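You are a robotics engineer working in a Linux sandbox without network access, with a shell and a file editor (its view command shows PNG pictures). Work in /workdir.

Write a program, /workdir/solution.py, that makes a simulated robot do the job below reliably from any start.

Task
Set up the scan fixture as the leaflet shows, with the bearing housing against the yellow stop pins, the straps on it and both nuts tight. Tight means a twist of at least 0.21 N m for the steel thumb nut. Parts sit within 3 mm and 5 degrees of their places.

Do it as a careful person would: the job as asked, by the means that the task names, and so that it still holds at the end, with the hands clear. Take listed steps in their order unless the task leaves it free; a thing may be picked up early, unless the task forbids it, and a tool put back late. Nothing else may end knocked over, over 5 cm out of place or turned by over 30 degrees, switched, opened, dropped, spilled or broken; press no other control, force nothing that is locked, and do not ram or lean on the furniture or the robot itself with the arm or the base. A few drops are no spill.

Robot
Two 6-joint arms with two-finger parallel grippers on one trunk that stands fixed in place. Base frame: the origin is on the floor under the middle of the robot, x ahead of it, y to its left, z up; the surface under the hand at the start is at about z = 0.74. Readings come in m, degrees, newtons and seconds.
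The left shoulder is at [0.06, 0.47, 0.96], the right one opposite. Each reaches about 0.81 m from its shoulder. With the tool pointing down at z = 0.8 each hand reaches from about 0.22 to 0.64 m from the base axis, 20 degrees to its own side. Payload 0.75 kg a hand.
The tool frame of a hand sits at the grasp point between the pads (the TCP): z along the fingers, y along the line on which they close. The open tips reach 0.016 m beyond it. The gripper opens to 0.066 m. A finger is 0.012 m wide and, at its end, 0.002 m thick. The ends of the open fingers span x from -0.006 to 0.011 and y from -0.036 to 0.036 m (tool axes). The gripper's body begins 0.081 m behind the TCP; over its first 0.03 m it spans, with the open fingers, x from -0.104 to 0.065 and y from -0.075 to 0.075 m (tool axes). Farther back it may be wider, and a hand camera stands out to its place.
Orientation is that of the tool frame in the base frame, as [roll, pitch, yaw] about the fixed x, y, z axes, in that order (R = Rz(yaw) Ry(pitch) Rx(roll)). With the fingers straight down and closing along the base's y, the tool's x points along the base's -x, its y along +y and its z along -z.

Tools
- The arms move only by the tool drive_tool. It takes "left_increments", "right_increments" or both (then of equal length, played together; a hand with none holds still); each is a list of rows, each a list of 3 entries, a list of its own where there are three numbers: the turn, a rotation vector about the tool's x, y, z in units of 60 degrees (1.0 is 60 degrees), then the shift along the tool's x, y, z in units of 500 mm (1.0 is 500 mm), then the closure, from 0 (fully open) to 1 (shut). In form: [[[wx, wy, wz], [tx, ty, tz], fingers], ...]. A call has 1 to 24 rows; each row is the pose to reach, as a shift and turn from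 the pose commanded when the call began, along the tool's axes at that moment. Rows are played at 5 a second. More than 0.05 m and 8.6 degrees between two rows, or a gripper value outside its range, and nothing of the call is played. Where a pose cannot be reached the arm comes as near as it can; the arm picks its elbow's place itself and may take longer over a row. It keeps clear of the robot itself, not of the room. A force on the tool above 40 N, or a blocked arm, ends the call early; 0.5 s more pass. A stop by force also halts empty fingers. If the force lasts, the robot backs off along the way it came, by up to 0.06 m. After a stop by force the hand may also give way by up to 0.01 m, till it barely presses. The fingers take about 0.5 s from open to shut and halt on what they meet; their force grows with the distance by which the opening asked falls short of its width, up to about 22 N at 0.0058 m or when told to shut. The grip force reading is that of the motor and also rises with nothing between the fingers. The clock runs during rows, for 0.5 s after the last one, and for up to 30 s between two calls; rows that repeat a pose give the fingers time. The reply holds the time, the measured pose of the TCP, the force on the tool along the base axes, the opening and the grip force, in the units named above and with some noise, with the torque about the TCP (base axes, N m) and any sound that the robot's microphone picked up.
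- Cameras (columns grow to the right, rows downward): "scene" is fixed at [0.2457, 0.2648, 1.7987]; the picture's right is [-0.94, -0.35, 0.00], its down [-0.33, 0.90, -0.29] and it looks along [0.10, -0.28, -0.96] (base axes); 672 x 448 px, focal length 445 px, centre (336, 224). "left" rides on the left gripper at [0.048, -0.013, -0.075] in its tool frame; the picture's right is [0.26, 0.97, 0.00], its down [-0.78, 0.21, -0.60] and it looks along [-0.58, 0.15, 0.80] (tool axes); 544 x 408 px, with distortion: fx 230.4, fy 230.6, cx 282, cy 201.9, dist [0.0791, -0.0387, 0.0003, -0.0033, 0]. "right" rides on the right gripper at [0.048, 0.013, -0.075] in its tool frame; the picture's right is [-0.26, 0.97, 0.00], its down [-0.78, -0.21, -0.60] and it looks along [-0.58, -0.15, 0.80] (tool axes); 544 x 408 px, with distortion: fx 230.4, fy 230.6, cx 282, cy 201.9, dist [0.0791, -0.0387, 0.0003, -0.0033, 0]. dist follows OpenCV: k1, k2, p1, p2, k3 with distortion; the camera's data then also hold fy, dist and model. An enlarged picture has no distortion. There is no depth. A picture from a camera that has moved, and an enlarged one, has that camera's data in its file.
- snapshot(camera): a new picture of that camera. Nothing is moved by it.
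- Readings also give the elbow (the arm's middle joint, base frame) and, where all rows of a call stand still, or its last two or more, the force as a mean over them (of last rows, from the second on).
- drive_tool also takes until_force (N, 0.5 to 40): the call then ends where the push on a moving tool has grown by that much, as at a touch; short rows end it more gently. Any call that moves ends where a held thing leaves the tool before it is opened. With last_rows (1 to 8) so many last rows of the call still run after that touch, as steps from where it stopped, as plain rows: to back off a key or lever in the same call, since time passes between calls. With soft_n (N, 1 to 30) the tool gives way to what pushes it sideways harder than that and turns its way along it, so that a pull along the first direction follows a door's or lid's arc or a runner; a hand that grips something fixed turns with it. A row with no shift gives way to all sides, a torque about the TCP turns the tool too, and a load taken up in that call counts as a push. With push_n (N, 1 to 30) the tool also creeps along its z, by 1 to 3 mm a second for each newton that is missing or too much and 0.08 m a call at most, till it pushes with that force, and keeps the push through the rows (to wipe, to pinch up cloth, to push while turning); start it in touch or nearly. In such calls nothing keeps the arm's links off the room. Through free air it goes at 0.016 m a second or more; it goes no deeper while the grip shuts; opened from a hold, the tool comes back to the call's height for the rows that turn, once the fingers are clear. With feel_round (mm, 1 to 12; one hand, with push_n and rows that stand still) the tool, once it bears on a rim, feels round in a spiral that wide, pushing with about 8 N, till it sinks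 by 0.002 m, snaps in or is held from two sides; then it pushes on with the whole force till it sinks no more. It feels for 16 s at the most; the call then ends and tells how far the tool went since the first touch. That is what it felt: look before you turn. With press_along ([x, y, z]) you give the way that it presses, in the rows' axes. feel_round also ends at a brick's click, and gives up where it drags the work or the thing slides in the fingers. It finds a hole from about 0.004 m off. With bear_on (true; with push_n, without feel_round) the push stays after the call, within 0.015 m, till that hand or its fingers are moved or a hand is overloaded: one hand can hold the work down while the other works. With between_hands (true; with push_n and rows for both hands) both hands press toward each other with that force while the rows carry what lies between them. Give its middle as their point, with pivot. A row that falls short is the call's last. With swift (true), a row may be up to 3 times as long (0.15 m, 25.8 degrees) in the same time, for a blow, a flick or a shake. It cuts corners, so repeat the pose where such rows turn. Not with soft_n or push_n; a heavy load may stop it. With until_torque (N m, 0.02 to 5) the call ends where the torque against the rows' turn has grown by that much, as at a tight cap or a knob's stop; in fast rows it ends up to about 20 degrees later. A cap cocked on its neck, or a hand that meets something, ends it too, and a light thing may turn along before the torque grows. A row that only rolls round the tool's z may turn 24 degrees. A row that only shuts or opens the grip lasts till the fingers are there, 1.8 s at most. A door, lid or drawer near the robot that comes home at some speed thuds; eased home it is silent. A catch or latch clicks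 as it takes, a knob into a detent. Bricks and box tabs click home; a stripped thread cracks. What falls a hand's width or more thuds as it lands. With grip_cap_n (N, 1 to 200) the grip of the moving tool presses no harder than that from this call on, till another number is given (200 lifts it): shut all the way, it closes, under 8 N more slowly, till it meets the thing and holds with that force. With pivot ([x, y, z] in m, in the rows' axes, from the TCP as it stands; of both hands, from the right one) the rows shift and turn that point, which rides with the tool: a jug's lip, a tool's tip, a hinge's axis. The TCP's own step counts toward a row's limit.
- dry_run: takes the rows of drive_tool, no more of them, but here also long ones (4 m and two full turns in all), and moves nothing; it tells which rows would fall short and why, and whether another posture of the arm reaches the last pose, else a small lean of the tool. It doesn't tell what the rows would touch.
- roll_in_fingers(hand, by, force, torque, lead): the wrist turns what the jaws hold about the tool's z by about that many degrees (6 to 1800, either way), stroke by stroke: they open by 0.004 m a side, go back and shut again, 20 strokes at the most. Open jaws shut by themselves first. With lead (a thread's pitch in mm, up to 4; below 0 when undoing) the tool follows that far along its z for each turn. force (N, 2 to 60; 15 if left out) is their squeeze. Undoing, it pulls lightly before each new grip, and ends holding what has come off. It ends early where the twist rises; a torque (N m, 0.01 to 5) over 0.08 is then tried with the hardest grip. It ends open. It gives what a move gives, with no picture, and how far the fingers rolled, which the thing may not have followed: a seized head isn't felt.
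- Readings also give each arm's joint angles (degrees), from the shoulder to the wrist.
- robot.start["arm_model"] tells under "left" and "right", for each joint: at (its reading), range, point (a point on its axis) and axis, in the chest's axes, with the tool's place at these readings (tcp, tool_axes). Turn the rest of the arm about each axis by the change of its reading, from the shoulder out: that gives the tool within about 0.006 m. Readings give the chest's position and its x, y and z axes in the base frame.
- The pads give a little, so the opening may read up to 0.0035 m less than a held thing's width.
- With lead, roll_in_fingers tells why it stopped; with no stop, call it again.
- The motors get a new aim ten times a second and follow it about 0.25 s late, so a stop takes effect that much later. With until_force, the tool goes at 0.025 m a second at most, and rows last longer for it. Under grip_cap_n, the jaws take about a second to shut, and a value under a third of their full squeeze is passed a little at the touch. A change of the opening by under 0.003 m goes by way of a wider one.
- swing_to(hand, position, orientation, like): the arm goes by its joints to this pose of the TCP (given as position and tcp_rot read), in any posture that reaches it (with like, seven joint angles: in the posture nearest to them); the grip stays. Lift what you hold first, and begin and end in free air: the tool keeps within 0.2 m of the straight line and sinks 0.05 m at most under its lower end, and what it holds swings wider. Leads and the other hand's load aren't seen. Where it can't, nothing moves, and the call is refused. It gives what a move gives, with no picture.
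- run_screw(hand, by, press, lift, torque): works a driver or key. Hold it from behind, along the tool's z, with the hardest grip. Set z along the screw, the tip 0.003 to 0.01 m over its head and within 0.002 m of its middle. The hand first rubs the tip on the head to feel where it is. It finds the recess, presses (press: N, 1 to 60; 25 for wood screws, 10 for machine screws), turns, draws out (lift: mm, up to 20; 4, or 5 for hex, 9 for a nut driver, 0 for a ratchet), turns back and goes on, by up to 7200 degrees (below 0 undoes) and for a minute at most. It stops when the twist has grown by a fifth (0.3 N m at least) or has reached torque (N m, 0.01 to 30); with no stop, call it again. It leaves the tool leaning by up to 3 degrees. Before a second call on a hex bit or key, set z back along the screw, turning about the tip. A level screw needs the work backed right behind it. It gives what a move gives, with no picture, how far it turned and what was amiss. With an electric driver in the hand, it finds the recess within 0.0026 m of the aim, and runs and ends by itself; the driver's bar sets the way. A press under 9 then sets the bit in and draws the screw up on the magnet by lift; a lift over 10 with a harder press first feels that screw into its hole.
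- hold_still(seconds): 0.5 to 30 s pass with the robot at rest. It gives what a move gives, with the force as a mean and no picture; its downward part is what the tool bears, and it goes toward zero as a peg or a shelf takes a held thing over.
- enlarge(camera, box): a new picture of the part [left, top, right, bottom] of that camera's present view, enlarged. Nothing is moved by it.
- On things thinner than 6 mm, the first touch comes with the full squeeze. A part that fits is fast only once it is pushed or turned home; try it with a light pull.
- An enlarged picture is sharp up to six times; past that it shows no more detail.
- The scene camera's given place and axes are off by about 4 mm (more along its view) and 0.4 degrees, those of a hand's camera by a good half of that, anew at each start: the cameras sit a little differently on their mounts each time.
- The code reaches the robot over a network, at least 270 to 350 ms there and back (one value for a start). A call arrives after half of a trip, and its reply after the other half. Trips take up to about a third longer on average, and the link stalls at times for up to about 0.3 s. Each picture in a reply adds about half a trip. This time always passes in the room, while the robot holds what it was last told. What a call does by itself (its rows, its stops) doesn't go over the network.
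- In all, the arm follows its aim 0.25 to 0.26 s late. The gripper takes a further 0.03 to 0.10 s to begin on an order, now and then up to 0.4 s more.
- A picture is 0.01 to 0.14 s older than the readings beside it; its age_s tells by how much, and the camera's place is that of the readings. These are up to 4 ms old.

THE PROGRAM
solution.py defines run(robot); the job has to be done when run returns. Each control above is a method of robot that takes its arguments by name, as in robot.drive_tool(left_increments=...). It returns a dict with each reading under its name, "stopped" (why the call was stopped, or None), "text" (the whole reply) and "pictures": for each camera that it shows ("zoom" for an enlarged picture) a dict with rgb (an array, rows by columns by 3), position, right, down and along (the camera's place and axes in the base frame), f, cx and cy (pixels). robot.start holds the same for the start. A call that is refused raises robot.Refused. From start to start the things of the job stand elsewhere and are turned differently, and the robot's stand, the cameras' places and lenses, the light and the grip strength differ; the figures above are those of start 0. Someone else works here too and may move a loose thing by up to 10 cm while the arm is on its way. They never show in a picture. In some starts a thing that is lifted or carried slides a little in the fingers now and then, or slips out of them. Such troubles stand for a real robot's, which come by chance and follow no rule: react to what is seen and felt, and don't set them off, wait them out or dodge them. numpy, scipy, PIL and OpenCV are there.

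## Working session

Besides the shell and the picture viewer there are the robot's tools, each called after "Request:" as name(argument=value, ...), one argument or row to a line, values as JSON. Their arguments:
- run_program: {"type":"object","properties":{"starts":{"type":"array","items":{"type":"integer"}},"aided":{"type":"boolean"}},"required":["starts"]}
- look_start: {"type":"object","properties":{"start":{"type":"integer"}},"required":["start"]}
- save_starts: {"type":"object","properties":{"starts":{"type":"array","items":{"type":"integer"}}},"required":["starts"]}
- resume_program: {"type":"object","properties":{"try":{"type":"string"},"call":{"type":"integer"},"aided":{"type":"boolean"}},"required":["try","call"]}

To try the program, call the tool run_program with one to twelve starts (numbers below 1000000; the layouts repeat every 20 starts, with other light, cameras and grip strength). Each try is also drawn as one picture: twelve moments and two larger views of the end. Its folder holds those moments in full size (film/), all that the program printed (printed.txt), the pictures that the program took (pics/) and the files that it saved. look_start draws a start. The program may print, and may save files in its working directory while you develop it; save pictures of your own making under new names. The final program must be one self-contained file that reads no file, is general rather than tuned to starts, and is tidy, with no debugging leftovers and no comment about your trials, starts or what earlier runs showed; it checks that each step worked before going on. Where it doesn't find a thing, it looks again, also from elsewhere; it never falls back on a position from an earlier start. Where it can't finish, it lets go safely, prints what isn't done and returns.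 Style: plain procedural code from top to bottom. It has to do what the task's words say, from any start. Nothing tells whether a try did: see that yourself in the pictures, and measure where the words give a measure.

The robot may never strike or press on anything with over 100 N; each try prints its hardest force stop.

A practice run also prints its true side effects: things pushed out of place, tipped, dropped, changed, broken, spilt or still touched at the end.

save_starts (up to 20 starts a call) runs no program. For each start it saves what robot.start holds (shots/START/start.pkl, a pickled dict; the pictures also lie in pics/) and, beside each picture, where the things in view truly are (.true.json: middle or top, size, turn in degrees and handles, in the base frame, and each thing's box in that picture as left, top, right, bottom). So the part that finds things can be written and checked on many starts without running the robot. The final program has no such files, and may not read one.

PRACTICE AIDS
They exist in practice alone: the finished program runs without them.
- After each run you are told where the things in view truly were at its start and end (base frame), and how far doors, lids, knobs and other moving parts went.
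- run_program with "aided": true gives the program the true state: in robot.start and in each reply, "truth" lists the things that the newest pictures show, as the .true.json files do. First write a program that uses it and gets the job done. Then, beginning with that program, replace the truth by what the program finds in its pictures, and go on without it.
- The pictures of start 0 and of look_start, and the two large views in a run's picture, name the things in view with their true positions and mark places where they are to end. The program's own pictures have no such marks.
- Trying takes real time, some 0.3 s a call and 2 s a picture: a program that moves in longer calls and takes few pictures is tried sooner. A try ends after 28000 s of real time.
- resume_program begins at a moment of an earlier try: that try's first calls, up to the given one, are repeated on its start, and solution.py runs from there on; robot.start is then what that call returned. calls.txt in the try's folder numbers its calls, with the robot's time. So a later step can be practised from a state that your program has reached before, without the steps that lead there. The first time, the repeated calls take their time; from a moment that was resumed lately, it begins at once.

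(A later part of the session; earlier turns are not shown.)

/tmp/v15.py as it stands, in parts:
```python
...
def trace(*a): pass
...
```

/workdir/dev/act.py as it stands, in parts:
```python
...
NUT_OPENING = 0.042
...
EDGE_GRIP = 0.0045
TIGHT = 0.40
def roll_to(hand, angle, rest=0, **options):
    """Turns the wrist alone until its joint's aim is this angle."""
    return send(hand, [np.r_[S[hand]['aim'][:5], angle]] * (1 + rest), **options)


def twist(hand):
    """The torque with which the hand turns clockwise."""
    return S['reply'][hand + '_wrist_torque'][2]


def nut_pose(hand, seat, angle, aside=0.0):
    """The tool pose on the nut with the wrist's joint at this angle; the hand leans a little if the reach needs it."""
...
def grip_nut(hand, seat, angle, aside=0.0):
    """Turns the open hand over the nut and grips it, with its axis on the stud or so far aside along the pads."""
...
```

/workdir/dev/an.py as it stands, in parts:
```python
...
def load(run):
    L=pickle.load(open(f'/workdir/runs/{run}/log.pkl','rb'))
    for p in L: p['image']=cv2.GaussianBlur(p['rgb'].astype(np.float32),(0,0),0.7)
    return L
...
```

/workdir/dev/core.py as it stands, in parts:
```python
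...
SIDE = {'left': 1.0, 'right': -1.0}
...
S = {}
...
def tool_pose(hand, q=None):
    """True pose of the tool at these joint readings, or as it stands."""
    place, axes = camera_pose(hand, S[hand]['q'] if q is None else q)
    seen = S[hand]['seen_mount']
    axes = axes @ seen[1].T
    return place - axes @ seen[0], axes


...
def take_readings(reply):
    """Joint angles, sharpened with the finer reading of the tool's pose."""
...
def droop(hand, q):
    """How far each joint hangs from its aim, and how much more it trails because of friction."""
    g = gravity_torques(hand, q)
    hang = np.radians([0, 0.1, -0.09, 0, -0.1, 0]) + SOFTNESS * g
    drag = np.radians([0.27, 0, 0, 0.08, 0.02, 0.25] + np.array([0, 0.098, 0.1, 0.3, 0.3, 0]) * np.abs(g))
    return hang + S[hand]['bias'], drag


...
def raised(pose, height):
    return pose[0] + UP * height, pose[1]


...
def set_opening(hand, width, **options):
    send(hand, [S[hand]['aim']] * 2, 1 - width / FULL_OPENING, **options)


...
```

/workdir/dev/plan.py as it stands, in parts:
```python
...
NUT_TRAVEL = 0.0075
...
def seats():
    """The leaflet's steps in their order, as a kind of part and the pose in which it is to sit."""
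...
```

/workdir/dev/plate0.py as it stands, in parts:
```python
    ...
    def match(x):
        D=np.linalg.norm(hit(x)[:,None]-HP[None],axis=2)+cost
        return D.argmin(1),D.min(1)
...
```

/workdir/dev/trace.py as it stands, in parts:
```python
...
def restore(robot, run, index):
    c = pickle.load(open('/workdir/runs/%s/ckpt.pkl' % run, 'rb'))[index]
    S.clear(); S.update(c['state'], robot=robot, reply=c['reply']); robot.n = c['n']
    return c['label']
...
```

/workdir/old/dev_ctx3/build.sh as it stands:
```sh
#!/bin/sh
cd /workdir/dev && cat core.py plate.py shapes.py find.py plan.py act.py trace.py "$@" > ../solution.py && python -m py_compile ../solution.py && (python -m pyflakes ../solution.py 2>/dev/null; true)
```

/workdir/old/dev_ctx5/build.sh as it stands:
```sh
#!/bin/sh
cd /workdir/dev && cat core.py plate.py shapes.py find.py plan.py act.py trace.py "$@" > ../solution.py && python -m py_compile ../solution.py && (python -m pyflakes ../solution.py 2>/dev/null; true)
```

Request:
resume_program(
  try="026_start150",
  call=557,
)

```text
start 150: the program ran to its end; ended at 1263 s after 37 calls; force stops 0; side effects: none; picture: runs/027_start150/film.png
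truly, at the start (base frame, m): red standoff middle [0.493, 0.307, 0.769], turned -92.0 degrees; rest button middle [0.443, 0.309, 0.762], turned -92.0 degrees; yellow stop pin middle [0.416, -0.175, 0.781], turned -106.0 degrees; red standoff middle [0.491, 0.259, 0.769], turned -92.0 degrees; rest button middle [0.441, 0.261, 0.762], turned -92.0 degrees; yellow stop pin middle [0.403, -0.221, 0.781], turned -106.0 degrees; red standoff middle [0.489, 0.211, 0.769], turned -92.0 degrees; rest button middle [0.439, 0.213, 0.762], turned -92.0 degrees; yellow stop pin middle [0.39, -0.267, 0.781], turned -106.0 degrees; white target post middle [0.368, -0.161, 0.774], turned -106.0 degrees; white target post middle [0.355, -0.207, 0.774], turned -106.0 degrees; white target post middle [0.342, -0.254, 0.774], turned -106.0 degrees; white target post middle [0.328, -0.3, 0.774], turned -106.0 degrees; bearing housing middle [0.637, 0.282, 0.76], turned -86.0 degrees; clamp sleeve middle [0.609, -0.214, 0.762], turned -92.0 degrees; green clamp strap middle [0.68, -0.217, 0.745], turned -105.0 degrees
truly, at the end (base frame, m): yellow stop pin middle [0.638, -0.04, 0.776], turned -141.0 degrees; red standoff middle [0.518, -0.04, 0.763], turned -84.0 degrees; rest button middle [0.518, 0.04, 0.783], turned -116.0 degrees; red standoff middle [0.518, 0.04, 0.763], turned -76.0 degrees; rest button middle [0.518, -0.04, 0.783], turned -64.0 degrees; yellow stop pin middle [0.638, 0.04, 0.776], turned -79.0 degrees; white target post middle [0.368, -0.161, 0.774], turned -106.0 degrees; white target post middle [0.355, -0.207, 0.774], turned -106.0 degrees; white target post middle [0.342, -0.254, 0.774], turned -106.0 degrees; white target post middle [0.328, -0.3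, 0.774], turned -106.0 degrees; bearing housing middle [0.558, 0.001, 0.814], turned -90.0 degrees; green clamp strap middle [0.518, 0.081, 0.805], turned -92.0 degrees; green clamp strap middle [0.518, -0.081, 0.805], turned 90.0 degrees; steel thumb nut middle [0.518, 0.1, 0.818], turned -76.0 degrees; steel thumb nut middle [0.604, -0.325, 0.748], turned -99.0 degrees; short peg block middle [0.466, 0.26, 0.75], turned -92.0 degrees
3, 0.1061, 0.8333] roll -1.8 open 0.0424 grip 0.0 tz -0.060 F [2.4, -1.7, 0.2] None
shift +0.0015  pos [0.5121, 0.1067, 0.8298] roll -1.8 open 0.0424 grip 0.1 tz -0.060 F [10.3, -8.2, -1.1] None
shut           pos [0.5116, 0.1061, 0.8296] roll -1.3 open 0.0252 grip 20.7 tz 0.160 F [7.3, -7.0, -0.2] None
roll           pos [0.5114, 0.107, 0.8296] roll -4.7 open 0.0246 grip 21.1 tz 0.230 F [9.2, -7.6, 1.1] None
roll           pos [0.5113, 0.1081, 0.8296] roll -9.2 open 0.0238 grip 21.3 tz 0.080 F [9.4, -6.5, 1.3] None
open           pos [0.5114, 0.108, 0.8275] roll -9.3 open 0.0419 grip 0.1 tz 0.050 F [2.8, -1.4, -1.6] None
free back      pos [0.512, 0.1072, 0.8305] roll -5.9 open 0.0419 grip 0.1 tz -0.060 F [6.8, -5.1, -0.9] None
free back      pos [0.5116, 0.1078, 0.829] roll -1.8 open 0.0419 grip 0.0 tz -0.040 F [4.2, -2.7, -0.8] None
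shift +0.0015  pos [0.5105, 0.1087, 0.8254] roll -1.8 open 0.0419 grip 0.1 tz -0.070 F [13.3, -9.9, -2.3] None
shut           pos [0.5097, 0.1078, 0.8255] roll -1.8 open 0.0231 grip 20.8 tz -0.040 F [10.3, -8.7, -0.1] None
roll           pos [0.5091, 0.1091, 0.8254] roll -5.1 open 0.0220 grip 20.6 tz 0.080 F [9.0, -7.1, 0.1] None
open           pos [0.5087, 0.1094, 0.8259] roll -5.3 open 0.0417 grip 0.1 tz 0.070 F [-1.4, 1.1, -3.2] None
free back      pos [0.509, 0.1092, 0.8268] roll -2.0 open 0.0417 grip 0.0 tz -0.040 F [-1.6, 0.7, -2.9] None
shift +0.0015  pos [0.5098, 0.109, 0.8269] roll -1.7 open 0.0417 grip 0.0 tz -0.090 F [11.9, -8.8, -1.0] None
shut           pos [0.5086, 0.1086, 0.8263] roll -1.7 open 0.0218 grip 21.2 tz -0.030 F [13.2, -10.0, 0.3] None
roll           pos [0.5083, 0.1096, 0.8263] roll -5.0 open 0.0209 grip 20.8 tz 0.100 F [11.6, -9.6, 0.0] None
open           pos [0.5085, 0.1086, 0.8284] roll -5.4 open 0.0421 grip 0.1 tz 0.000 F [8.5, -6.6, -0.5] None
free back      pos [0.5078, 0.1103, 0.8268] roll -1.9 open 0.0421 grip 0.0 tz -0.050 F [-1.4, 1.9, -2.9] None
shift +0.0015  pos [0.5078, 0.1093, 0.8263] roll -1.8 open 0.0421 grip 0.1 tz -0.090 F [12.6, -10.2, -2.1] None
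shut           pos [0.5069, 0.11, 0.8255] roll -1.6 open 0.0200 grip 21.4 tz -0.080 F [11.9, -9.1, -0.6] None
roll           pos [0.5069, 0.1109, 0.8254] roll -5.0 open 0.0190 grip 20.7 tz 0.250 F [11.0, -7.9, -0.2] None
open           pos [0.5069, 0.1109, 0.8257] roll -5.2 open 0.0419 grip 0.1 tz 0.070 F [0.2, 0.1, -2.7] None
free back      pos [0.5067, 0.1111, 0.8263] roll -1.9 open 0.0419 grip 0.1 tz -0.050 F [2.7, -2.4, -2.6] None
```

```bash
cd /workdir && cp old/final_ctx9b.py solution.py && md5sum solution.py && ls runs | tail -2
```

```text
7a374855fc54512e2e95f353f4ef1735  solution.py
026_start217
027_start150
```

```bash
cd /workdir && md5sum solution.py old/final_ctx9b.py && cat runs/027_start150/printed.txt | head -30
```

```text
7a374855fc54512e2e95f353f4ef1735  solution.py
7a374855fc54512e2e95f353f4ef1735  old/final_ctx9b.py
start          pos [0.5127, 0.1055, 0.8333] roll -1.3 open 0.0257 grip 20.4 tz 0.000 F [-0.9, 0.4, 0.8] None
roll           pos [0.5122, 0.1062, 0.8335] roll -5.1 open 0.0256 grip 21.2 tz 0.160 F [-9.2, 6.2, 0.6] None
roll           pos [0.5124, 0.1072, 0.8335] roll -8.5 open 0.0250 grip 20.9 tz 0.230 F [7.9, -5.1, 3.5] None
roll           pos [0.5124, 0.1083, 0.8337] roll -12.5 open 0.0242 grip 21.0 tz 0.240 F [8.1, -6.4, 4.5] None
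open           pos [0.5134, 0.106, 0.8351] roll -13.3 open 0.0424 grip 0.0 tz 0.060 F [-3.2, 2.3, 0.7] None
free back      pos [0.514, 0.1056, 0.8344] roll -9.5 open 0.0424 grip 0.0 tz -0.070 F [-5.1, 4.6, 0.1] None
free back      pos [0.5133, 0.1059, 0.8347] roll -5.9 open 0.0424 grip 0.0 tz -0.090 F [-4.1, 3.4, -1.3] None
free back      pos [0.5141, 0.1057, 0.8361] roll -1.7 open 0.0424 grip 0.1 tz -0.090 F [1.0, 0.8, 1.2] None
free back      pos [0.5141, 0.1056, 0.836] roll 2.3 open 0.0424 grip 0.0 tz -0.080 F [-1.3, 0.9, 0.0] None
free back      pos [0.514, 0.1057, 0.836] roll 6.4 open 0.0424 grip 0.1 tz -0.080 F [-2.0, 1.2, 0.5] None
free cw        pos [0.5135, 0.1057, 0.8363] roll 2.8 open 0.0424 grip 0.1 tz 0.090 F [-4.8, 4.3, 0.1] None
free cw        pos [0.5129, 0.1064, 0.8323] roll -1.2 open 0.0424 grip 0.1 tz 0.080 F [-6.0, 3.8, -0.9] None
free cw        pos [0.5131, 0.1069, 0.8333] roll -5.1 open 0.0424 grip 0.1 tz 0.090 F [-6.3, 5.1, -0.4] None
free cw        pos [0.5139, 0.1059, 0.8348] roll -9.0 open 0.0424 grip 0.0 tz 0.060 F [-5.5, 3.8, -1.1] None
free back      pos [0.5128, 0.1066, 0.8332] roll -5.7 open 0.0424 grip 0.0 tz -0.050 F [-7.0, 5.8, -0.7] None
free back      pos [0.5133, 0.1061, 0.8333] roll -1.8 open 0.0424 grip 0.0 tz -0.060 F [2.4, -1.7, 0.2] None
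shift +0.0015  pos [0.5121, 0.1067, 0.8298] roll -1.8 open 0.0424 grip 0.1 tz -0.060 F [10.3, -8.2, -1.1] None
shut           pos [0.5116, 0.1061, 0.8296] roll -1.3 open 0.0252 grip 20.7 tz 0.160 F [7.3, -7.0, -0.2] None
roll           pos [0.5114, 0.107, 0.8296] roll -4.7 open 0.0246 grip 21.1 tz 0.230 F [9.2, -7.6, 1.1] None
roll           pos [0.5113, 0.1081, 0.8296] roll -9.2 open 0.0238 grip 21.3 tz 0.080 F [9.4, -6.5, 1.3] None
open           pos [0.5114, 0.108, 0.8275] roll -9.3 open 0.0419 grip 0.1 tz 0.050 F [2.8, -1.4, -1.6] None
free back      pos [0.512, 0.1072, 0.8305] roll -5.9 open 0.0419 grip 0.1 tz -0.060 F [6.8, -5.1, -0.9] None
free back      pos [0.5116, 0.1078, 0.829] roll -1.8 open 0.0419 grip 0.0 tz -0.040 F [4.2, -2.7, -0.8] None
shift +0.0015  pos [0.5105, 0.1087, 0.8254] roll -1.8 open 0.0419 grip 0.1 tz -0.070 F [13.3, -9.9, -2.3] None
shut           pos [0.5097, 0.1078, 0.8255] roll -1.8 open 0.0231 grip 20.8 tz -0.040 F [10.3, -8.7, -0.1] None
roll           pos [0.5091, 0.1091, 0.8254] roll -5.1 open 0.0220 grip 20.6 tz 0.080 F [9.0, -7.1, 0.1] None
open           pos [0.5087, 0.1094, 0.8259] roll -5.3 open 0.0417 grip 0.1 tz 0.070 F [-1.4, 1.1, -3.2] None
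free back      pos [0.509, 0.1092, 0.8268] roll -2.0 open 0.0417 grip 0.0 tz -0.040 F [-1.6, 0.7, -2.9] None
shift +0.0015  pos [0.5098, 0.109, 0.8269] roll -1.7 open 0.0417 grip 0.0 tz -0.090 F [11.9, -8.8, -1.0] None
shut           pos [0.5086, 0.1086, 0.8263] roll -1.7 open 0.0218 grip 21.2 tz -0.030 F [13.2, -10.0, 0.3] None
```

```bash
cd /workdir && cat dev/build.sh; cat dev/e12.py; cat dev/final.py; cat dev/ed.py; grep -n -i "pinch\|twist" runs/024_start130/trace.txt | head -20
```

```text
#!/bin/sh
cd /workdir/dev && cat core.py plate.py shapes.py find.py plan.py fallen.py act.py trace.py "$@" > ../solution.py && python -m py_compile ../solution.py && (python -m pyflakes ../solution.py 2>/dev/null; true)
START = int(os.getcwd().split('start')[-1]) if 'start' in os.getcwd() else 0
RNG = np.random.default_rng(START)
CHANCE = {'housing': 0.4, 'strap': 1.0, 'nut': 1.0, 'post': 0.5}
CAMPAIGN = 2000 <= START < 3000
class Late(Exception): pass
_set_down, _send, _trace_picture = set_down, send, trace_picture
def trace_picture(p, reply):
    if S.get('tag') in CHANCE or not CAMPAIGN: _trace_picture(p, reply)
    else: S['last_truth'] = {'truth': reply.get('truth', [])}
def send(*a, **k):
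    if S['reply']['t'] > (4300 if CAMPAIGN else 3000): raise Late()
    return _send(*a, **k)
def set_down(hand, end, like):
    part = S[hand]['held']; kind = part['kind']
    if S.get('inject') and RNG.random() < 0.75:
        S['inject'] = False
        pose = tool_for(hand, raised(end, rise_for(kind, end) + 0.018), like)
        path = path_through(hand, (above_all(hand, tool_pose(hand)), 0.02), (above_all(hand, pose), 0.04))
        k = 2 + int(RNG.random() ** 1.5 * max(len(path) - 3, 1))
        follow(hand, path[:k])
        S[hand].update(held=None)
        follow(hand, path[k:k + 2] or path[-1:], 1 - opening_for(kind) / FULL_OPENING)
        raise Dropped('INJECTED ' + kind)
    return _set_down(hand, end, like)
def main(robot):
    begin(robot)
    trace('start', os.getcwd())
    prepare()
    skip = set()
    for index, (kind, seat) in enumerate(seats()):
        if kind in skip: continue
        try:
            S['tag'] = kind
            S['inject'] = CAMPAIGN and RNG.random() < CHANCE.get(kind, 0)
            checkpoint((index, kind))
            if kind == 'nut' and not CAMPAIGN: fasten(seat)
            else: install(kind, seat)
        except Trouble as t:
            trace('TROUBLE', t); print('TROUBLE', t)
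            if not CAMPAIGN: break
            skip |= {kind} | ({'strap', 'nut'} if kind in ('housing', 'strap') else set())
            S['lost'] = False
            for h in SIDE:
                if S[h]['held']: lay_down(h); S['lost'] = False
    withdraw()
"""Builds the trace-free solution.py."""
import re, subprocess, sys
text = ''.join(open('/workdir/dev/%s.py' % f).read() for f in 'core plate shapes find plan fallen act main'.split())
lines = [l for l in text.split('\n') if not re.search(r'\b(trace|trace_picture|trace_call|checkpoint|truth_of)\(', l)]
text = re.sub(r'\n{4,}', '\n\n\n', '\n'.join(lines)).replace('Refused as refusal:', 'Refused:').replace('Dropped as drop:', 'Dropped:').replace('Stuck as stuck:', 'Stuck:').rstrip() + '\n'
out = sys.argv[1] if len(sys.argv) > 1 else '/workdir/solution.py'
open(out, 'w').write(text)
compile(text, out, 'exec')
subprocess.run([sys.executable, '-m', 'pyflakes', out], stderr=subprocess.DEVNULL)
print(len(text.split('\n')), 'lines; longest', max(map(len, text.split('\n'))))
def sub(name, a, b):
    path='/workdir/dev/%s.py'%name
    s=open(path).read()
    assert s.count(a)==1,(path,a,s.count(a))
    open(path,'w').write(s.replace(a,b))
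def between(name,a,b):
    s=open('/workdir/dev/%s.py'%name).read(); i=s.index(a); return s[i:s.index(b,i)] if b else s[i:]
```

```bash
cd /workdir && grep -n "^def pinch_up" -B3 -A36 dev/act.py; ls -la --time-style=full-iso runs/025_start136/solution.py runs/025_start136/film.png runs/026_start148/solution.py runs/026_start217/film.png runs/024_start135/film.png
```

```text
556-            return
557-
558-
559:def pinch_up(hand, seat):
560-    """Twists the nut with the pads' edges in its knurl, which holds more than their faces. Returns the most torque."""
561-    twists = [0.0]
562-    grip_nut(hand, seat, 0, EDGE_GRIP)
563-    while len(twists) < 8 and twists[-1] < TIGHT + 0.05 and S[hand]['opening'] > 0.0245:
564-        roll_to(hand, S[hand]['aim'][5] - SIDE[hand] * np.radians(4), 1)
565-        twists.append(twist(hand))
566-    trace('   bite', np.array(twists), (seat[0] - tool_pose(hand)[0]) @ tool_pose(hand)[1] * 1000, S['reply'][hand + '_ft_force'], truth_of(hand, 'nut', seat[0]))
567-    set_opening(hand, NUT_OPENING)
568-    return max(twists)
569-
570-
571-def tighten(hand, nut, seat):
572-    """Screws a nut on its stud down until it has twice borne the torque of a tight nut. Returns whether it is tight."""
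573-    travel(hand, raised(nut_pose(hand, seat, 0), 0.03), NUT_OPENING)
574-    torques = []
575-    try:
576-        while len(torques) < 6 and sum(torque >= TIGHT for torque in torques) < 2:
577-            if max(torques[-2:], default=0) < 0.2:
578-                run_down(hand, seat, 0 if torques else nut['pose'][0][2] - seat[0][2])
579-            torques.append(pinch_up(hand, seat))
580-    except Dropped as trouble:
581-        trace('NUT GONE')
582-        print('Recovering: %s.' % trouble)
583-    print('The %s nut has borne %.2f N m, as the wrist reads it.' % (hand, max(torques, default=0)))
584-    release(hand, 'nut')
585-    inspect(hand, nut, seat)
586-    return max(torques, default=0) > TIGHT - 0.07 and nut['match'] >= 0.5 and nut['pose'][0][2] < seat[0][2] + 0.004
587-
588-
589-def check_strap(hand):
590-    """Sees that the strap under this hand's nut still points as it should."""
591-    strap = next(thing for thing in S['things'] if thing['kind'] == 'strap' and nearest_hand(thing['pose'][0]) == hand)
592-    pictures = views_of(hand, body_of(strap), 0.015)
593-    found = locate(pictures, strap, [0.002, 0.002, 0.002, 0.04, 0.08, 0.3], strap['pose'][0][2])
594-    turn = wrap(yaw_of(found['pose']) - yaw_of(strap['pose']))
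595-    trace('   strap', round(np.degrees(turn), 1), round(found['match'], 2))
-rw-r--r-- 1 agent agent 1272980 1970-01-01 00:00:00.000000000 +0000 runs/024_start135/film.png
-rw-r--r-- 1 agent agent 1355872 1970-01-01 00:00:00.000000000 +0000 runs/025_start136/film.png
-rw-r--r-- 1 agent agent   94130 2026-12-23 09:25:49.708957027 +0000 runs/025_start136/solution.py
-rw-r--r-- 1 agent agent   94130 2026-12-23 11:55:56.304368201 +0000 runs/026_start148/solution.py
-rw-r--r-- 1 agent agent 1253712 1970-01-01 00:00:00.000000000 +0000 runs/026_start217/film.png
```

```bash
cd /workdir && grep -h "bite" runs/02[234]_*/trace.txt | head -12; grep -h "bite" runs/02[234]_*/trace.txt | wc -l; grep -n -B9 -A3 "bite" runs/024_start130/trace.txt | head -60 | cut -c1-220; cat dev/trace.py
```

```text
1052.0    bite [0.   0.36 0.55] [-6.53 -0.55 23.5 ] [5.2, -4.2, 4.9] 
1064.7    bite [0.   0.36 0.25 0.57] [-6.68 -0.56 22.8 ] [-3.9, 2.8, 2.2] 
1307.2    bite [0.   0.29 0.32 0.35 0.19 0.48] [-5.68 -0.47 24.4 ] [-6.2, -4.1, 0.6] 
1323.7    bite [0.   0.27 0.34 0.31 0.52] [-6.82 -0.29 24.33] [2.2, 2.5, 0.0] 
1041.9    bite [0.   0.3  0.36 0.42 0.41 0.22 0.28 0.5 ] [-7.34  0.83 23.91] [-11.4, 9.3, 0.0] 
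1056.8    bite [0.   0.2  0.43] [-6.76  0.67 22.1 ] [0.5, -1.9, 0.0] 
1294.4    bite [0.   0.28 0.37 0.42 0.47] [-5.44  0.26 21.92] [-12.4, -10.0, 0.3] 
1307.6    bite [0.   0.36 0.33 0.57] [-5.71  0.16 23.73] [8.2, 6.1, 5.5] 
1133.3    bite [0.   0.32 0.24 0.37 0.44 0.56] [-5.96  0.56 25.13] [-3.4, 1.6, 3.9] 
1148.9    bite [0.   0.16 0.28 0.24 0.64] [-7.13  0.68 24.85] [-1.5, -0.9, 0.0] 
1443.7    bite [0.   0.44 0.51] [-5.85  0.39 24.53] [8.2, 5.4, 4.5] 
1454.9    bite [0.   0.26 0.6 ] [-5.89  0.33 22.59] [-4.7, -3.8, 1.1] 
161
348-1217.0    stroke -148 0.07 0.0267 [-0.66  1.8  22.47]
349-1228.8    miss [ 0.61  0.15 -3.51]
350-1230.2    miss [-0.48  0.83 -5.1 ]
351-1231.9    miss [ 0.53  0.55 -0.39]
352-1233.2    shut 26.4
353-1236.9 stopped left stopped in row 10 (left hand): the torque grew by the amount asked; the commanded pose is now the measured one
354-1236.9    stroke 20 -0.33 0.0266 [ 1.38 -0.89 22.88]
355-1246.2    miss [ 0.24 -0.43  1.42]
356-1247.4    shut 26.4
357:1255.0    bite [0.   0.27 0.36 0.42 0.22 0.24 0.34] [-7.54  0.64 23.65] [-1.4, 1.9, 5.2] 
358-1262.5    miss [-0.95 -0.25 -1.68]
359-1264.0    miss [-1.23 -0.08 -0.18]
360-1265.5    miss [-0.51 -0.55  1.72]
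361-1267.0    miss [ 1.07 -0.76  0.04]
362-1268.4    miss [ 0.27  0.14 -0.45]
363-1269.7    shut 25.8
364:1273.5    bite [0.   0.31 0.22 0.64] [-6.83  0.37 23.87] [-13.9, 10.8, -0.5] 
365-1279.0    sits [-0.04  0.37  0.43] [ 0.03 -0.07  0.  ] 0.91
366-1292.2    strap -1.7 0.72
367-1292.2 == checkpoint 17 (15, 'nut') call 587
--
404-1461.3    miss [-0.86 -0.44 -0.97]
405-1463.0    shut 26.7
406-1469.0    stroke 148 0.13 0.0267 [ 0.72 -1.47 22.54]
407-1480.5    miss [0.69 0.85 0.83]
408-1482.5    shut 26.5
409-1485.2 stopped right stopped in row 9 (right hand): the torque grew by the amount asked; the commanded pose is now the measured one
410-1485.2    stroke -34 -0.25 0.0266 [-0.28  0.32 23.68]
411-1493.7    miss [ 0.34  0.32 -0.14]
412-1495.5    shut 26.5
413:1499.3    bite [0.   0.26 0.13 0.52] [-5.94  0.05 23.33] [6.8, 4.8, 2.3] 
414-1506.5    miss [-1.67 -0.4  -0.83]
415-1507.9    miss [2.12 2.77 4.48]
416-1509.5    miss [-0.96  0.12  1.16]
417-1510.8    shut 26.0
418:1514.7    bite [0.   0.37 0.31 0.55] [-6.51  0.27 24.22] [6.9, 6.1, 4.4] 
419-1520.3    sits [-0.27  0.06  0.41] [ 0.26 -0.02  0.  ] 0.9
420-1534.8    strap -0.3 0.65
421-1534.8 == checkpoint 19 (16, 'post') call 690

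import pickle, copy, os, time
T0 = time.time()
LOG, CALLS, CKPT = [], [], []
np.set_printoptions(precision=2, suppress=True, linewidth=200)
TRACE = open('trace.txt', 'w')
def trace(*a):
    print('%6.1f' % S['reply']['t'], *a, file=TRACE, flush=True)
def trace_picture(p, reply):
    S['last_truth'] = {'truth': reply.get('truth', [])}
    LOG.append({k: v for k, v in p.items() if k not in ('image', 'hidden')})
    LOG[-1]['t'] = S['reply']['t']; LOG[-1]['truth'] = reply.get('truth'); LOG[-1]['tag'] = S.get('tag')
    if p['camera'] in SIDE: LOG[-1]['arm'] = {k: S[p['camera']].get(k) for k in ('errors', 'mount', 'seen_mount', 'grip')}; LOG[-1]['held'] = [i for i, t in enumerate(S['things']) if t is S[p['camera']]['held']]
    LOG[-1]['things'] = [dict(t) for t in S['things']]; LOG[-1]['blocks'] = list(S['blocks'])
def trace_call(h):
    r = S['reply']; CALLS.append(dict(t=r['t'], hand=h, aim=S[h]['aim'], q=S[h]['q'], force=r[h + '_ft_force'], torque=r[h + '_wrist_torque'], load=S[h]['load'], bias=S[h]['bias'], opening=S[h]['opening']))
    for line in r['text'].split('\n'):
        if 'sound' in line.lower() or 'heard' in line.lower(): trace('SOUND', line)
class Counted:
    def __init__(self, robot): self.robot, self.n, self.start, self.Refused = robot, 0, robot.start, robot.Refused
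    def __getattr__(self, name):
        def call(**k):
            self.n += 1
            return getattr(self.robot, name)(**k)
        return call
def checkpoint(label):
    state = copy.deepcopy({k: v for k, v in S.items() if k not in ('robot', 'reply')})
    CKPT.append(dict(label=label, n=S['robot'].n, t=S['reply']['t'], state=state, reply={k: v for k, v in S['reply'].items() if k not in ('pictures', 'truth')}))
    trace('== checkpoint', len(CKPT) - 1, label, 'call', S['robot'].n)
def restore(robot, run, index):
    c = pickle.load(open('/workdir/runs/%s/ckpt.pkl' % run, 'rb'))[index]
    S.clear(); S.update(c['state'], robot=robot, reply=c['reply']); robot.n = c['n']
    return c['label']
def run(robot):
    try: main(Counted(robot))
    except Exception:
        import traceback; traceback.print_exc(file=TRACE); print('EXCEPTION')
    finally:
        trace('wall', time.time() - T0, 'cpu', time.process_time())
        for name, data in (('calls', CALLS), ('log', LOG), ('ckpt', CKPT)): pickle.dump(data, open(name + '.pkl', 'wb'))
NAMES = {'housing': 'housing', 'nut': 'nut', 'strap': 'strap', 'sleeve': 'sleeve', 'pin': 'stop pin', 'post': 'post', 'standoff': 'standoff', 'button': 'button'}
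def truth_of(camera, kind, near=None):
    if 'truth' not in S['robot'].start: return ''
    r = S['robot'].snapshot(camera=camera) if near is not None else S['last_truth']
    return [(t['centre'], t['yaw'], t.get('tilt')) for t in r.get('truth', []) if NAMES[kind] in t['name'] and (near is None or np.linalg.norm(np.subtract(t['centre'], near)[:2]) < 0.012)]
```

```bash
cd /workdir && cat > dev/bites.py <<'EOF'
import glob,re,pickle,sys,numpy as np
rows=[]
for d in sorted(sum((glob.glob(p) for p in sys.argv[1:]),[])):
    try: L=open(d+'/trace.txt').read().split('\n'); C=pickle.load(open(d+'/calls.pkl','rb'))
    except Exception: continue
    shut=None;face=None
    for l in L:
        m=re.match(r'\s*([\d.]+)\s+shut ([\d.]+)',l)
        if m: shut=float(m[2]); ts=float(m[1])
        m=re.match(r'\s*([\d.]+)\s+stroke \S+ \S+ ([\d.]+)',l)
        if m: face=shut
        m=re.match(r'\s*([\d.]+)\s+bite \[(.*?)\] \[(.*?)\]',l)
        if m:
            t=float(m[1]); tw=np.array(m[2].split(),float)[1:]; off=np.array(m[3].split(),float)
            op=[c['opening']*1000 for c in C if ts+0.2<c['t']<=t+0.05]
            rows.append((d[5:],face,shut,tw,op,off))
print(len(rows))
weak=[r for r in rows if r[3].max()<0.40]
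print('weak',len(weak))
for r in weak: print(r[0],r[1],r[2],r[3],np.round(r[4],1),r[5][:1])
print()
for lo,hi in ((24,25.2),(25.2,25.6),(25.6,25.9),(25.9,26.1),(26.1,26.3),(26.3,26.5),(26.5,28)):
    s=[r[3].max() for r in rows if lo<=r[2]<hi]
    if s: print(lo,hi,len(s),np.round(np.mean(s),2),'ok',np.round(np.mean(np.array(s)>=.4),2))
print()
for lo,hi in ((-3,-1),(-1,-.7),(-.7,-.45),(-.45,-.25),(-.25,-.05),(-.05,2)):
    s=[r[3].max() for r in rows if lo<=r[2]-r[1]<hi]
    if s: print(lo,hi,len(s),np.round(np.mean(s),2),'ok',np.round(np.mean(np.array(s)>=.4),2))
EOF
python dev/bites.py 'runs/01[5-9]_*' 'runs/02[0-4]_*'
```

```text
230Traceback (most recent call last):
  File "/workdir/dev/bites.py", line 18, in <module>
    weak=[r for r in rows if r[3].max()<0.40]
                             ~~~~~~~~^^
    return umr_maximum(a, axis, None, out, keepdims, initial, where)
ValueError: zero-size array to reduction operation maximum which has no identity
```

```bash
cd /workdir && sed -i "s/rows.append((d\[5:\],face,shut,tw,op,off))/rows.append((d[5:],face,shut,tw if len(tw) else np.zeros(1),op,off))/" dev/bites.py && python dev/bites.py 'runs/01[5-9]_*' 'runs/02[0-4]_*'
```

```text
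230
weak 36
018_start10 24.5 25.3 [0.1  0.09 0.09 0.06 0.07 0.11 0.07] [25.3 25.3 25.3 25.3 25.3 25.3 25.3] [-5.81]
018_start13 26.5 26.5 [0.33 0.35 0.28 0.26 0.36 0.36 0.28] [26.5 26.5 26.5 26.2 26.1 26.  25.7] [-6.67]
018_start13 26.5 26.2 [0.24 0.27 0.37 0.37 0.31] [25.9 25.9 25.8 25.4 24.3] [-8.48]
018_start13 26.5 25.7 [0.28 0.21 0.31 0.18] [25.5 25.7 25.2 24.3] [-8.76]
018_start13 26.5 25.8 [0.23 0.09 0.36 0.12 0.23] [25.7 25.7 25.2 24.9 24.2] [-9.19]
018_start13 26.5 26.1 [0.28 0.18 0.31 0.22 0.18] [25.9 25.4 24.9 24.6 23.8] [-9.79]
018_start36 26.6 26.4 [0.13 0.1  0.12 0.12 0.13 0.12 0.14] [26.3 26.3 26.3 26.3 26.3 26.3 26.3] [-4.33]
018_start36 26.8 26.3 [0.12 0.32 0.21 0.24] [25.7 25.2 24.6 24. ] [-8.89]
018_start36 26.8 25.8 [0.06 0.28 0.18 0.26 0.33] [25.6 25.5 25.  24.6 23.7] [-9.29]
018_start36 26.8 26.3 [0.28 0.31 0.14 0.33 0.35 0.16 0.35] [26.4 26.4 26.  25.9 25.6 25.4 25.1] [-7.51]
018_start7 26.8 26.1 [0.14 0.14 0.1  0.11 0.12 0.11 0.12] [26. 26. 26. 26. 26. 26. 26.] [-4.28]
018_start7 26.6 25.4 [0.16 0.19] [24.9 24. ] [-7.82]
019_start40 26.6 25.3 [0.26 0.2  0.23] [25.2 24.7 24. ] [-6.76]
019_start40 26.9 25.4 [0.24 0.21] [24.7 24.4] [-7.3]
019_start40 26.9 26.1 [0.27 0.32 0.26] [25.2 24.9 24.3] [-6.87]
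022_start104 26.6 26.3 [0.28 0.36 0.14 0.28 0.28 0.19 0.25] [26.3 26.5 26.2 25.5 25.8 25.1 24.6] [-6.98]
022_start105 26.5 26.1 [0.26 0.24 0.35 0.12 0.23 0.26 0.15] [26.  26.1 26.4 26.2 25.9 25.5 25. ] [-7.15]
022_start105 26.7 26.5 [0.27 0.29 0.33 0.33 0.28 0.24 0.35] [26.5 26.2 26.2 26.1 26.  25.9 25.8] [-5.42]
022_start107 26.8 26.3 [0.09 0.21 0.2  0.07] [25.6 25.1 25.  24. ] [-7.48]
022_start108 26.4 0.0 [0.] [] [-4.7]
022_start108 26.4 7.1 [0.] [] [1.58]
022_start108 26.4 7.4 [0.] [] [0.56]
023_start113 26.9 26.3 [0.18 0.16 0.29 0.28 0.29] [26.3 25.8 25.1 24.8 24.4] [-9.2]
023_start113 26.9 26.2 [0.27 0.16 0.24 0.23] [26.1 25.7 25.2 24.4] [-8.37]
023_start113 26.9 26.2 [0.23 0.06 0.26 0.27 0.22] [25.8 25.9 25.4 25.  24.1] [-9.32]
023_start113 26.9 26.4 [0.17 0.33 0.22 0.33 0.38] [26.  26.1 25.7 24.9 24.4] [-8.73]
023_start117 27.1 26.8 [0.23 0.06 0.13 0.17 0.31 0.15] [26.8 26.3 25.6 25.6 25.1 24.4] [-7.12]
023_start119 27.0 26.2 [0.14 0.18 0.1  0.22] [25.7 25.5 24.9 24.3] [-7.29]
023_start119 27.0 25.7 [0.24 0.24 0.31] [25.2 25.  24.2] [-7.42]
023_start122 26.4 25.4 [0.25 0.33] [25.4 24.4] [-6.64]
024_start124 27.0 26.4 [0.26 0.26 0.13 0.21 0.25 0.2  0.37] [26.5 26.5 26.1 25.6 25.5 25.1 25.1] [-7.54]
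024_start125 26.7 25.5 [0.26 0.19 0.31] [25.3 24.7 24.2] [-8.06]
024_start132 26.3 25.5 [0.38 0.35] [25.2 24.4] [-6.85]
024_start135 26.7 26.3 [0.27 0.25 0.34 0.39 0.33 0.31 0.3 ] [26.  26.6 26.6 26.  25.4 24.8 24.5] [-8.34]
024_start135 27.0 26.2 [0.2  0.38 0.28 0.27 0.24] [26.2 25.8 25.6 24.6 24.3] [-8.21]
024_start135 27.0 26.0 [0.26 0.34 0.3  0.3  0.36] [26.  25.7 25.5 24.8 24.1] [-8.43]

24 25.2 2 0.5 ok 1.0
25.2 25.6 25 0.44 ok 0.72
25.6 25.9 44 0.5 ok 0.91
25.9 26.1 43 0.51 ok 0.98
26.1 26.3 49 0.47 ok 0.82
26.3 26.5 40 0.46 ok 0.78
26.5 28 24 0.49 ok 0.88

-3 -1 38 0.47 ok 0.87
-1 -0.7 52 0.49 ok 0.85
-0.7 -0.45 58 0.48 ok 0.83
-0.45 -0.25 43 0.49 ok 0.86
-0.25 -0.05 18 0.48 ok 0.89
-0.05 2 18 0.48 ok 0.89
```

```bash
cd /workdir && grep -n "arm_model" solution.py; grep -n "^def take_readings" -A16 solution.py; grep -n "^def chain" -A26 solution.py; grep -n "^def tool_pose" -A6 solution.py;  grep -n "^def move" -A10 solution.py; grep -n "^def path_through" -A24 solution.py; sed -n 936,965p solution.py; grep -n "'nut'" solution.py | head
```

```text
163:def take_readings(reply):
164-    """Joint angles, sharpened with the finer reading of the tool's pose."""
165-    S['reply'] = reply
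166-    for hand in SIDE:
167-        q = np.radians(np.delete(reply[hand + '_joint angles'], 2))
168-        place, axes, points, joint_axes = chain(hand, q)
169-        read_axes = Rotation.from_euler('xyz', reply[hand + '_tcp_rot'], degrees=True).as_matrix()
170-        weight = np.repeat([10.0, 1.0], 3)
171-        jacobian = np.hstack([np.cross(joint_axes, place - points), joint_axes]).T * weight[:, None]
172-        miss = np.r_[reply[hand + '_position'] - place, rotvec(read_axes @ axes.T)] * weight
173-        S[hand]['q'] = q + np.linalg.solve(jacobian.T @ jacobian + np.eye(6), jacobian.T @ miss)
174-        S[hand]['opening'] = reply[hand + '_opening']
175-
176-
177-# ---------------------------------------------------------------- moving
178-
179-def droop(hand, q):
84:def chain(hand, q, longer=(0.0, 0.0)):
85-    """Tool place, tool axes, and a point on and the direction of each joint axis."""
86-    m = -SIDE[hand]
87-    r1 = about_z(m * q[0])
88-    r2 = r1 @ about_y(q[1])
89-    r3 = r2 @ about_y(q[2])
90-    r5 = r3 @ about_z(m * q[3]) @ about_y(q[4])
91-    r6 = r5 @ about_z(m * q[5])
92-    top = shoulder(hand)
93-    elbow = top + r2 @ UPPER_ARM + r2[:, 2] * longer[0]
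94-    wrist = elbow + r3[:, 2] * (FOREARM + longer[1])
95-    points = np.array([top, top, elbow, wrist, wrist, wrist])
96-    axes = np.array([m * UP, r2[:, 1], r3[:, 1], m * r3[:, 2], r5[:, 1], m * r6[:, 2]])
97-    return wrist + r6[:, 2] * HAND, r6, points, axes
98-
99-
100-def nominal_joints(hand, place, axes, longer=(0.0, 0.0)):
101-    m = -SIDE[hand]
102-    w = place - axes[:, 2] * HAND - shoulder(hand)
103-    heading = np.arctan2(w[1], w[0])
104-    upper, lower = np.linalg.norm(UPPER_ARM + UP * longer[0]), FOREARM + longer[1]
105-    crank = np.arctan2(UPPER_ARM[0], UPPER_ARM[2] + longer[0])
106-    bend = np.arccos(np.clip((w @ w - upper ** 2 - lower ** 2) / (2 * upper * lower), -1, 0.999))
107-    lift = np.arctan2(np.hypot(w[0], w[1]), w[2]) - np.arctan2(lower * np.sin(bend), upper + lower * np.cos(bend))
108-    wrist = (about_z(heading) @ about_y(lift + bend)).T @ axes
109-    return np.array([m * heading, lift - crank, bend + crank, m * np.arctan2(wrist[1, 2], wrist[0, 2]),
110-                     np.arccos(np.clip(wrist[2, 2], -1, 1)), m * np.arctan2(wrist[2, 1], -wrist[2, 0])])
134:def tool_pose(hand, q=None):
135-    """True pose of the tool at these joint readings, or as it stands."""
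136-    place, axes = camera_pose(hand, S[hand]['q'] if q is None else q)
137-    seen = S[hand]['seen_mount']
138-    axes = axes @ seen[1].T
139-    return place - axes @ seen[0], axes
140-
295:def move(hand, pose, step=0.02, **options):
296-    return follow(hand, path_through(hand, (pose, step)), **options)
297-
298-
299-def synchronise(hand):
300-    """Makes the arm's aim known again; the hand must be in free air."""
301-    arm = S[hand]
302-    if arm['synced']:
303-        return
304-    arm['bias'] = arm['bias'] / 2
305-    aim = in_range(arm['q'] - droop(hand, arm['q'])[0])
286:def path_through(hand, *legs):
287-    """Joint readings along straight legs from where the tool is; each leg is a pose and a step length."""
288-    path, last = [], tool_pose(hand)
289-    for pose, step in legs:
290-        path += line(hand, last, pose, step)
291-        last = pose
292-    return path
293-
294-
295-def move(hand, pose, step=0.02, **options):
296-    return follow(hand, path_through(hand, (pose, step)), **options)
297-
298-
299-def synchronise(hand):
300-    """Makes the arm's aim known again; the hand must be in free air."""
301-    arm = S[hand]
302-    if arm['synced']:
303-        return
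304-    arm['bias'] = arm['bias'] / 2
305-    aim = in_range(arm['q'] - droop(hand, arm['q'])[0])
306-    place, axes = chain(hand, aim)[:2]
307-    try:
308-        take_readings(S['robot'].swing_to(
309-            hand=hand, position=place.tolist(),
310-            orientation=Rotation.from_matrix(axes).as_euler('xyz', degrees=True).tolist()))

# ---------------------------------------------------------------- the leaflet's steps

STOCK = {'post': 4, 'pin': 3, 'standoff': 3, 'sleeve': 2, 'strap': 2, 'housing': 1, 'nut': 2, 'button': 3}
STUDS = [PLATE + [-0.04, 0.1, 0], PLATE + [-0.04, -0.1, 0]]
PIN_CELLS = ((2, 1), (1, 2), (2, -1))
NUT_TRAVEL = 0.0075


def hole_at(row, column):
    return HOLES[GRID.index((row, column))]


def seats():
    """The leaflet's steps in their order, as a kind of part and the pose in which it is to sit."""
    red = [hole_at(1, 0), hole_at(-1, -1), hole_at(-1, 1)]
    steps = [('standoff', upright(place)) for place in red]
    steps += [('button', upright(place + UP * SHAPES['standoff']['top'])) for place in red]
    steps += [('pin', upright(hole_at(*cell))) for cell in PIN_CELLS]
    steps += [('sleeve', upright(stud)) for stud in STUDS]
    steps += [('housing', upright(PLATE + [0.001, 0.001, SHAPES['standoff']['top'] + SHAPES['button']['top']]))]
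    steps += [('strap', upright(stud + UP * SHAPES['sleeve']['top'], -np.sign(stud[1]) * np.pi / 2)) for stud in STUDS]
    steps += [('nut', upright(stud + UP * (SHAPES['sleeve']['top'] + SHAPES['strap']['top'] + NUT_TRAVEL)))
              for stud in STUDS]
    return steps + [('post', upright(hole_at(*cell))) for cell in ((2, 3), (-2, 3), (2, -3), (-2, -3))]


def note_fixed_things():
    S['things'] += [dict(kind='stud', pose=upright(stud), state='fixed') for stud in STUDS]
    S['blocks'].append((PLATE - UP * 0.01, np.eye(3), np.array([0.105, 0.145, 0.01])))
593:    'nut': shape([(7.75, 0), (7.75, 6.1), (13.4, 6.1), (13.4, 16.8)], [(4.7, 0), (4.7, 16.8)], rough=0.27),
939:STOCK = {'post': 4, 'pin': 3, 'standoff': 3, 'sleeve': 2, 'strap': 2, 'housing': 1, 'nut': 2, 'button': 3}
958:    steps += [('nut', upright(stud + UP * (SHAPES['sleeve']['top'] + SHAPES['strap']['top'] + NUT_TRAVEL)))
982:         'nut': (0.012, 0.0, 0.006), 'button': (0.005, 0.003, 0.012)}
1337:SUPPLIES = {'left': ('standoff', 'button', 'housing'), 'right': ('post', 'pin', 'sleeve', 'strap', 'nut')}
1634:            if kind != 'nut':
1651:        if kind == 'nut' or (height < 0.002 and (kind != 'strap' or angle < np.radians(2))):
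1834:            if not shut_on(hand, 'nut'):
1887:    release(hand, 'nut')
1950:    hand, seat, nut = nearest_hand(start[0]), raised(start, -NUT_TRAVEL), install('nut', start)
```

```bash
cd /workdir && cat > dev/e13.py <<'EOF'
def bite(hand, seat, angle, aside):
    twists = [0.0]
    grip_nut(hand, seat, np.radians(angle), aside)
    first = S[hand]['opening']
    while len(twists) < 8 and twists[-1] < TIGHT + 0.05 and S[hand]['opening'] > 0.0245:
        roll_to(hand, S[hand]['aim'][5] - SIDE[hand] * np.radians(4), 1)
        twists.append(twist(hand))
    trace('BITE angle %4d aside %.1f shut %.1f end %.1f max %.2f' % (angle, aside * 1000, first * 1000, S[hand]['opening'] * 1000, max(twists)), np.array(twists[1:]))
    set_opening(hand, NUT_OPENING)
def main(robot):
    hand = 'left'
    restore(robot, '024_start130', 15)
    take_readings(robot.start)
    S[hand].update(held=None, load=0.0, closure=1.0, synced=False, home=False, aim=S[hand]['q'] - droop(hand, S[hand]['q'])[0])
    seat = raised([s for k, s in seats() if k == 'nut'][0], -NUT_TRAVEL)
    shift = tool_pose(hand)[0] - nut_pose(hand, seat, 0, EDGE_GRIP)[0]
    trace('shift', shift * 1000)
    seat = (seat[0] + shift, seat[1])
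    set_opening(hand, NUT_OPENING)
    for rep in range(2):
        for aside in (0.0045, 0.0035, 0.0025, 0.0015):
            for angle in (0, 6, 12, -6, 50, -50):
                bite(hand, seat, angle, aside)
EOF
sh dev/build.sh e13.py && grep -n "checkpoint 1[4-7]" runs/024_start130/trace.txt
```

```text
266: 906.6 == checkpoint 14 (13, 'strap') call 415
287: 979.4 == checkpoint 15 (14, 'nut') call 446
307:1042.2 == checkpoint 16 tighten call 476
367:1292.2 == checkpoint 17 (15, 'nut') call 587
```

Request:
resume_program(
  try="026_start150",
  call=557,
)

```text
start 150: the program ran to its end; ended at 1969 s after 483 calls; force stops 0; side effects: none; picture: runs/028_start150/film.png
truly, at the start (base frame, m): red standoff middle [0.493, 0.307, 0.769], turned -92.0 degrees; rest button middle [0.443, 0.309, 0.762], turned -92.0 degrees; yellow stop pin middle [0.416, -0.175, 0.781], turned -106.0 degrees; red standoff middle [0.491, 0.259, 0.769], turned -92.0 degrees; rest button middle [0.441, 0.261, 0.762], turned -92.0 degrees; yellow stop pin middle [0.403, -0.221, 0.781], turned -106.0 degrees; red standoff middle [0.489, 0.211, 0.769], turned -92.0 degrees; rest button middle [0.439, 0.213, 0.762], turned -92.0 degrees; yellow stop pin middle [0.39, -0.267, 0.781], turned -106.0 degrees; white target post middle [0.368, -0.161, 0.774], turned -106.0 degrees; white target post middle [0.355, -0.207, 0.774], turned -106.0 degrees; white target post middle [0.342, -0.254, 0.774], turned -106.0 degrees; white target post middle [0.328, -0.3, 0.774], turned -106.0 degrees; bearing housing middle [0.637, 0.282, 0.76], turned -86.0 degrees; clamp sleeve middle [0.609, -0.214, 0.762], turned -92.0 degrees; green clamp strap middle [0.68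, -0.217, 0.745], turned -105.0 degrees
truly, at the end (base frame, m): yellow stop pin middle [0.638, -0.04, 0.776], turned -141.0 degrees; yellow stop pin middle [0.598, 0.081, 0.777], turned -70.0 degrees; yellow stop pin middle [0.638, 0.04, 0.776], turned -79.0 degrees; white target post middle [0.368, -0.161, 0.774], turned -106.0 degrees; white target post middle [0.355, -0.207, 0.774], turned -106.0 degrees; white target post middle [0.342, -0.254, 0.774], turned -106.0 degrees; white target post middle [0.328, -0.3, 0.774], turned -106.0 degrees; bearing housing middle [0.558, 0.001, 0.814], turned -90.0 degrees; green clamp strap middle [0.518, 0.081, 0.805], turned -92.0 degrees; clamp sleeve middle [0.518, 0.1, 0.778], turned -51.0 degrees; green clamp strap middle [0.518, -0.081, 0.805], turned 90.0 degrees; steel thumb nut middle [0.518, 0.1, 0.818], turned -86.0 degrees; steel thumb nut middle [0.604, -0.325, 0.748], turned -99.0 degrees; short peg block middle [0.466, 0.26, 0.75], turned -92.0 degrees; long peg block middle [0.372, -0.237, 0.75], turned -106.0 degrees; leaflet middle [0.831, -0.047, 0.873], turned -87.0 degrees
```

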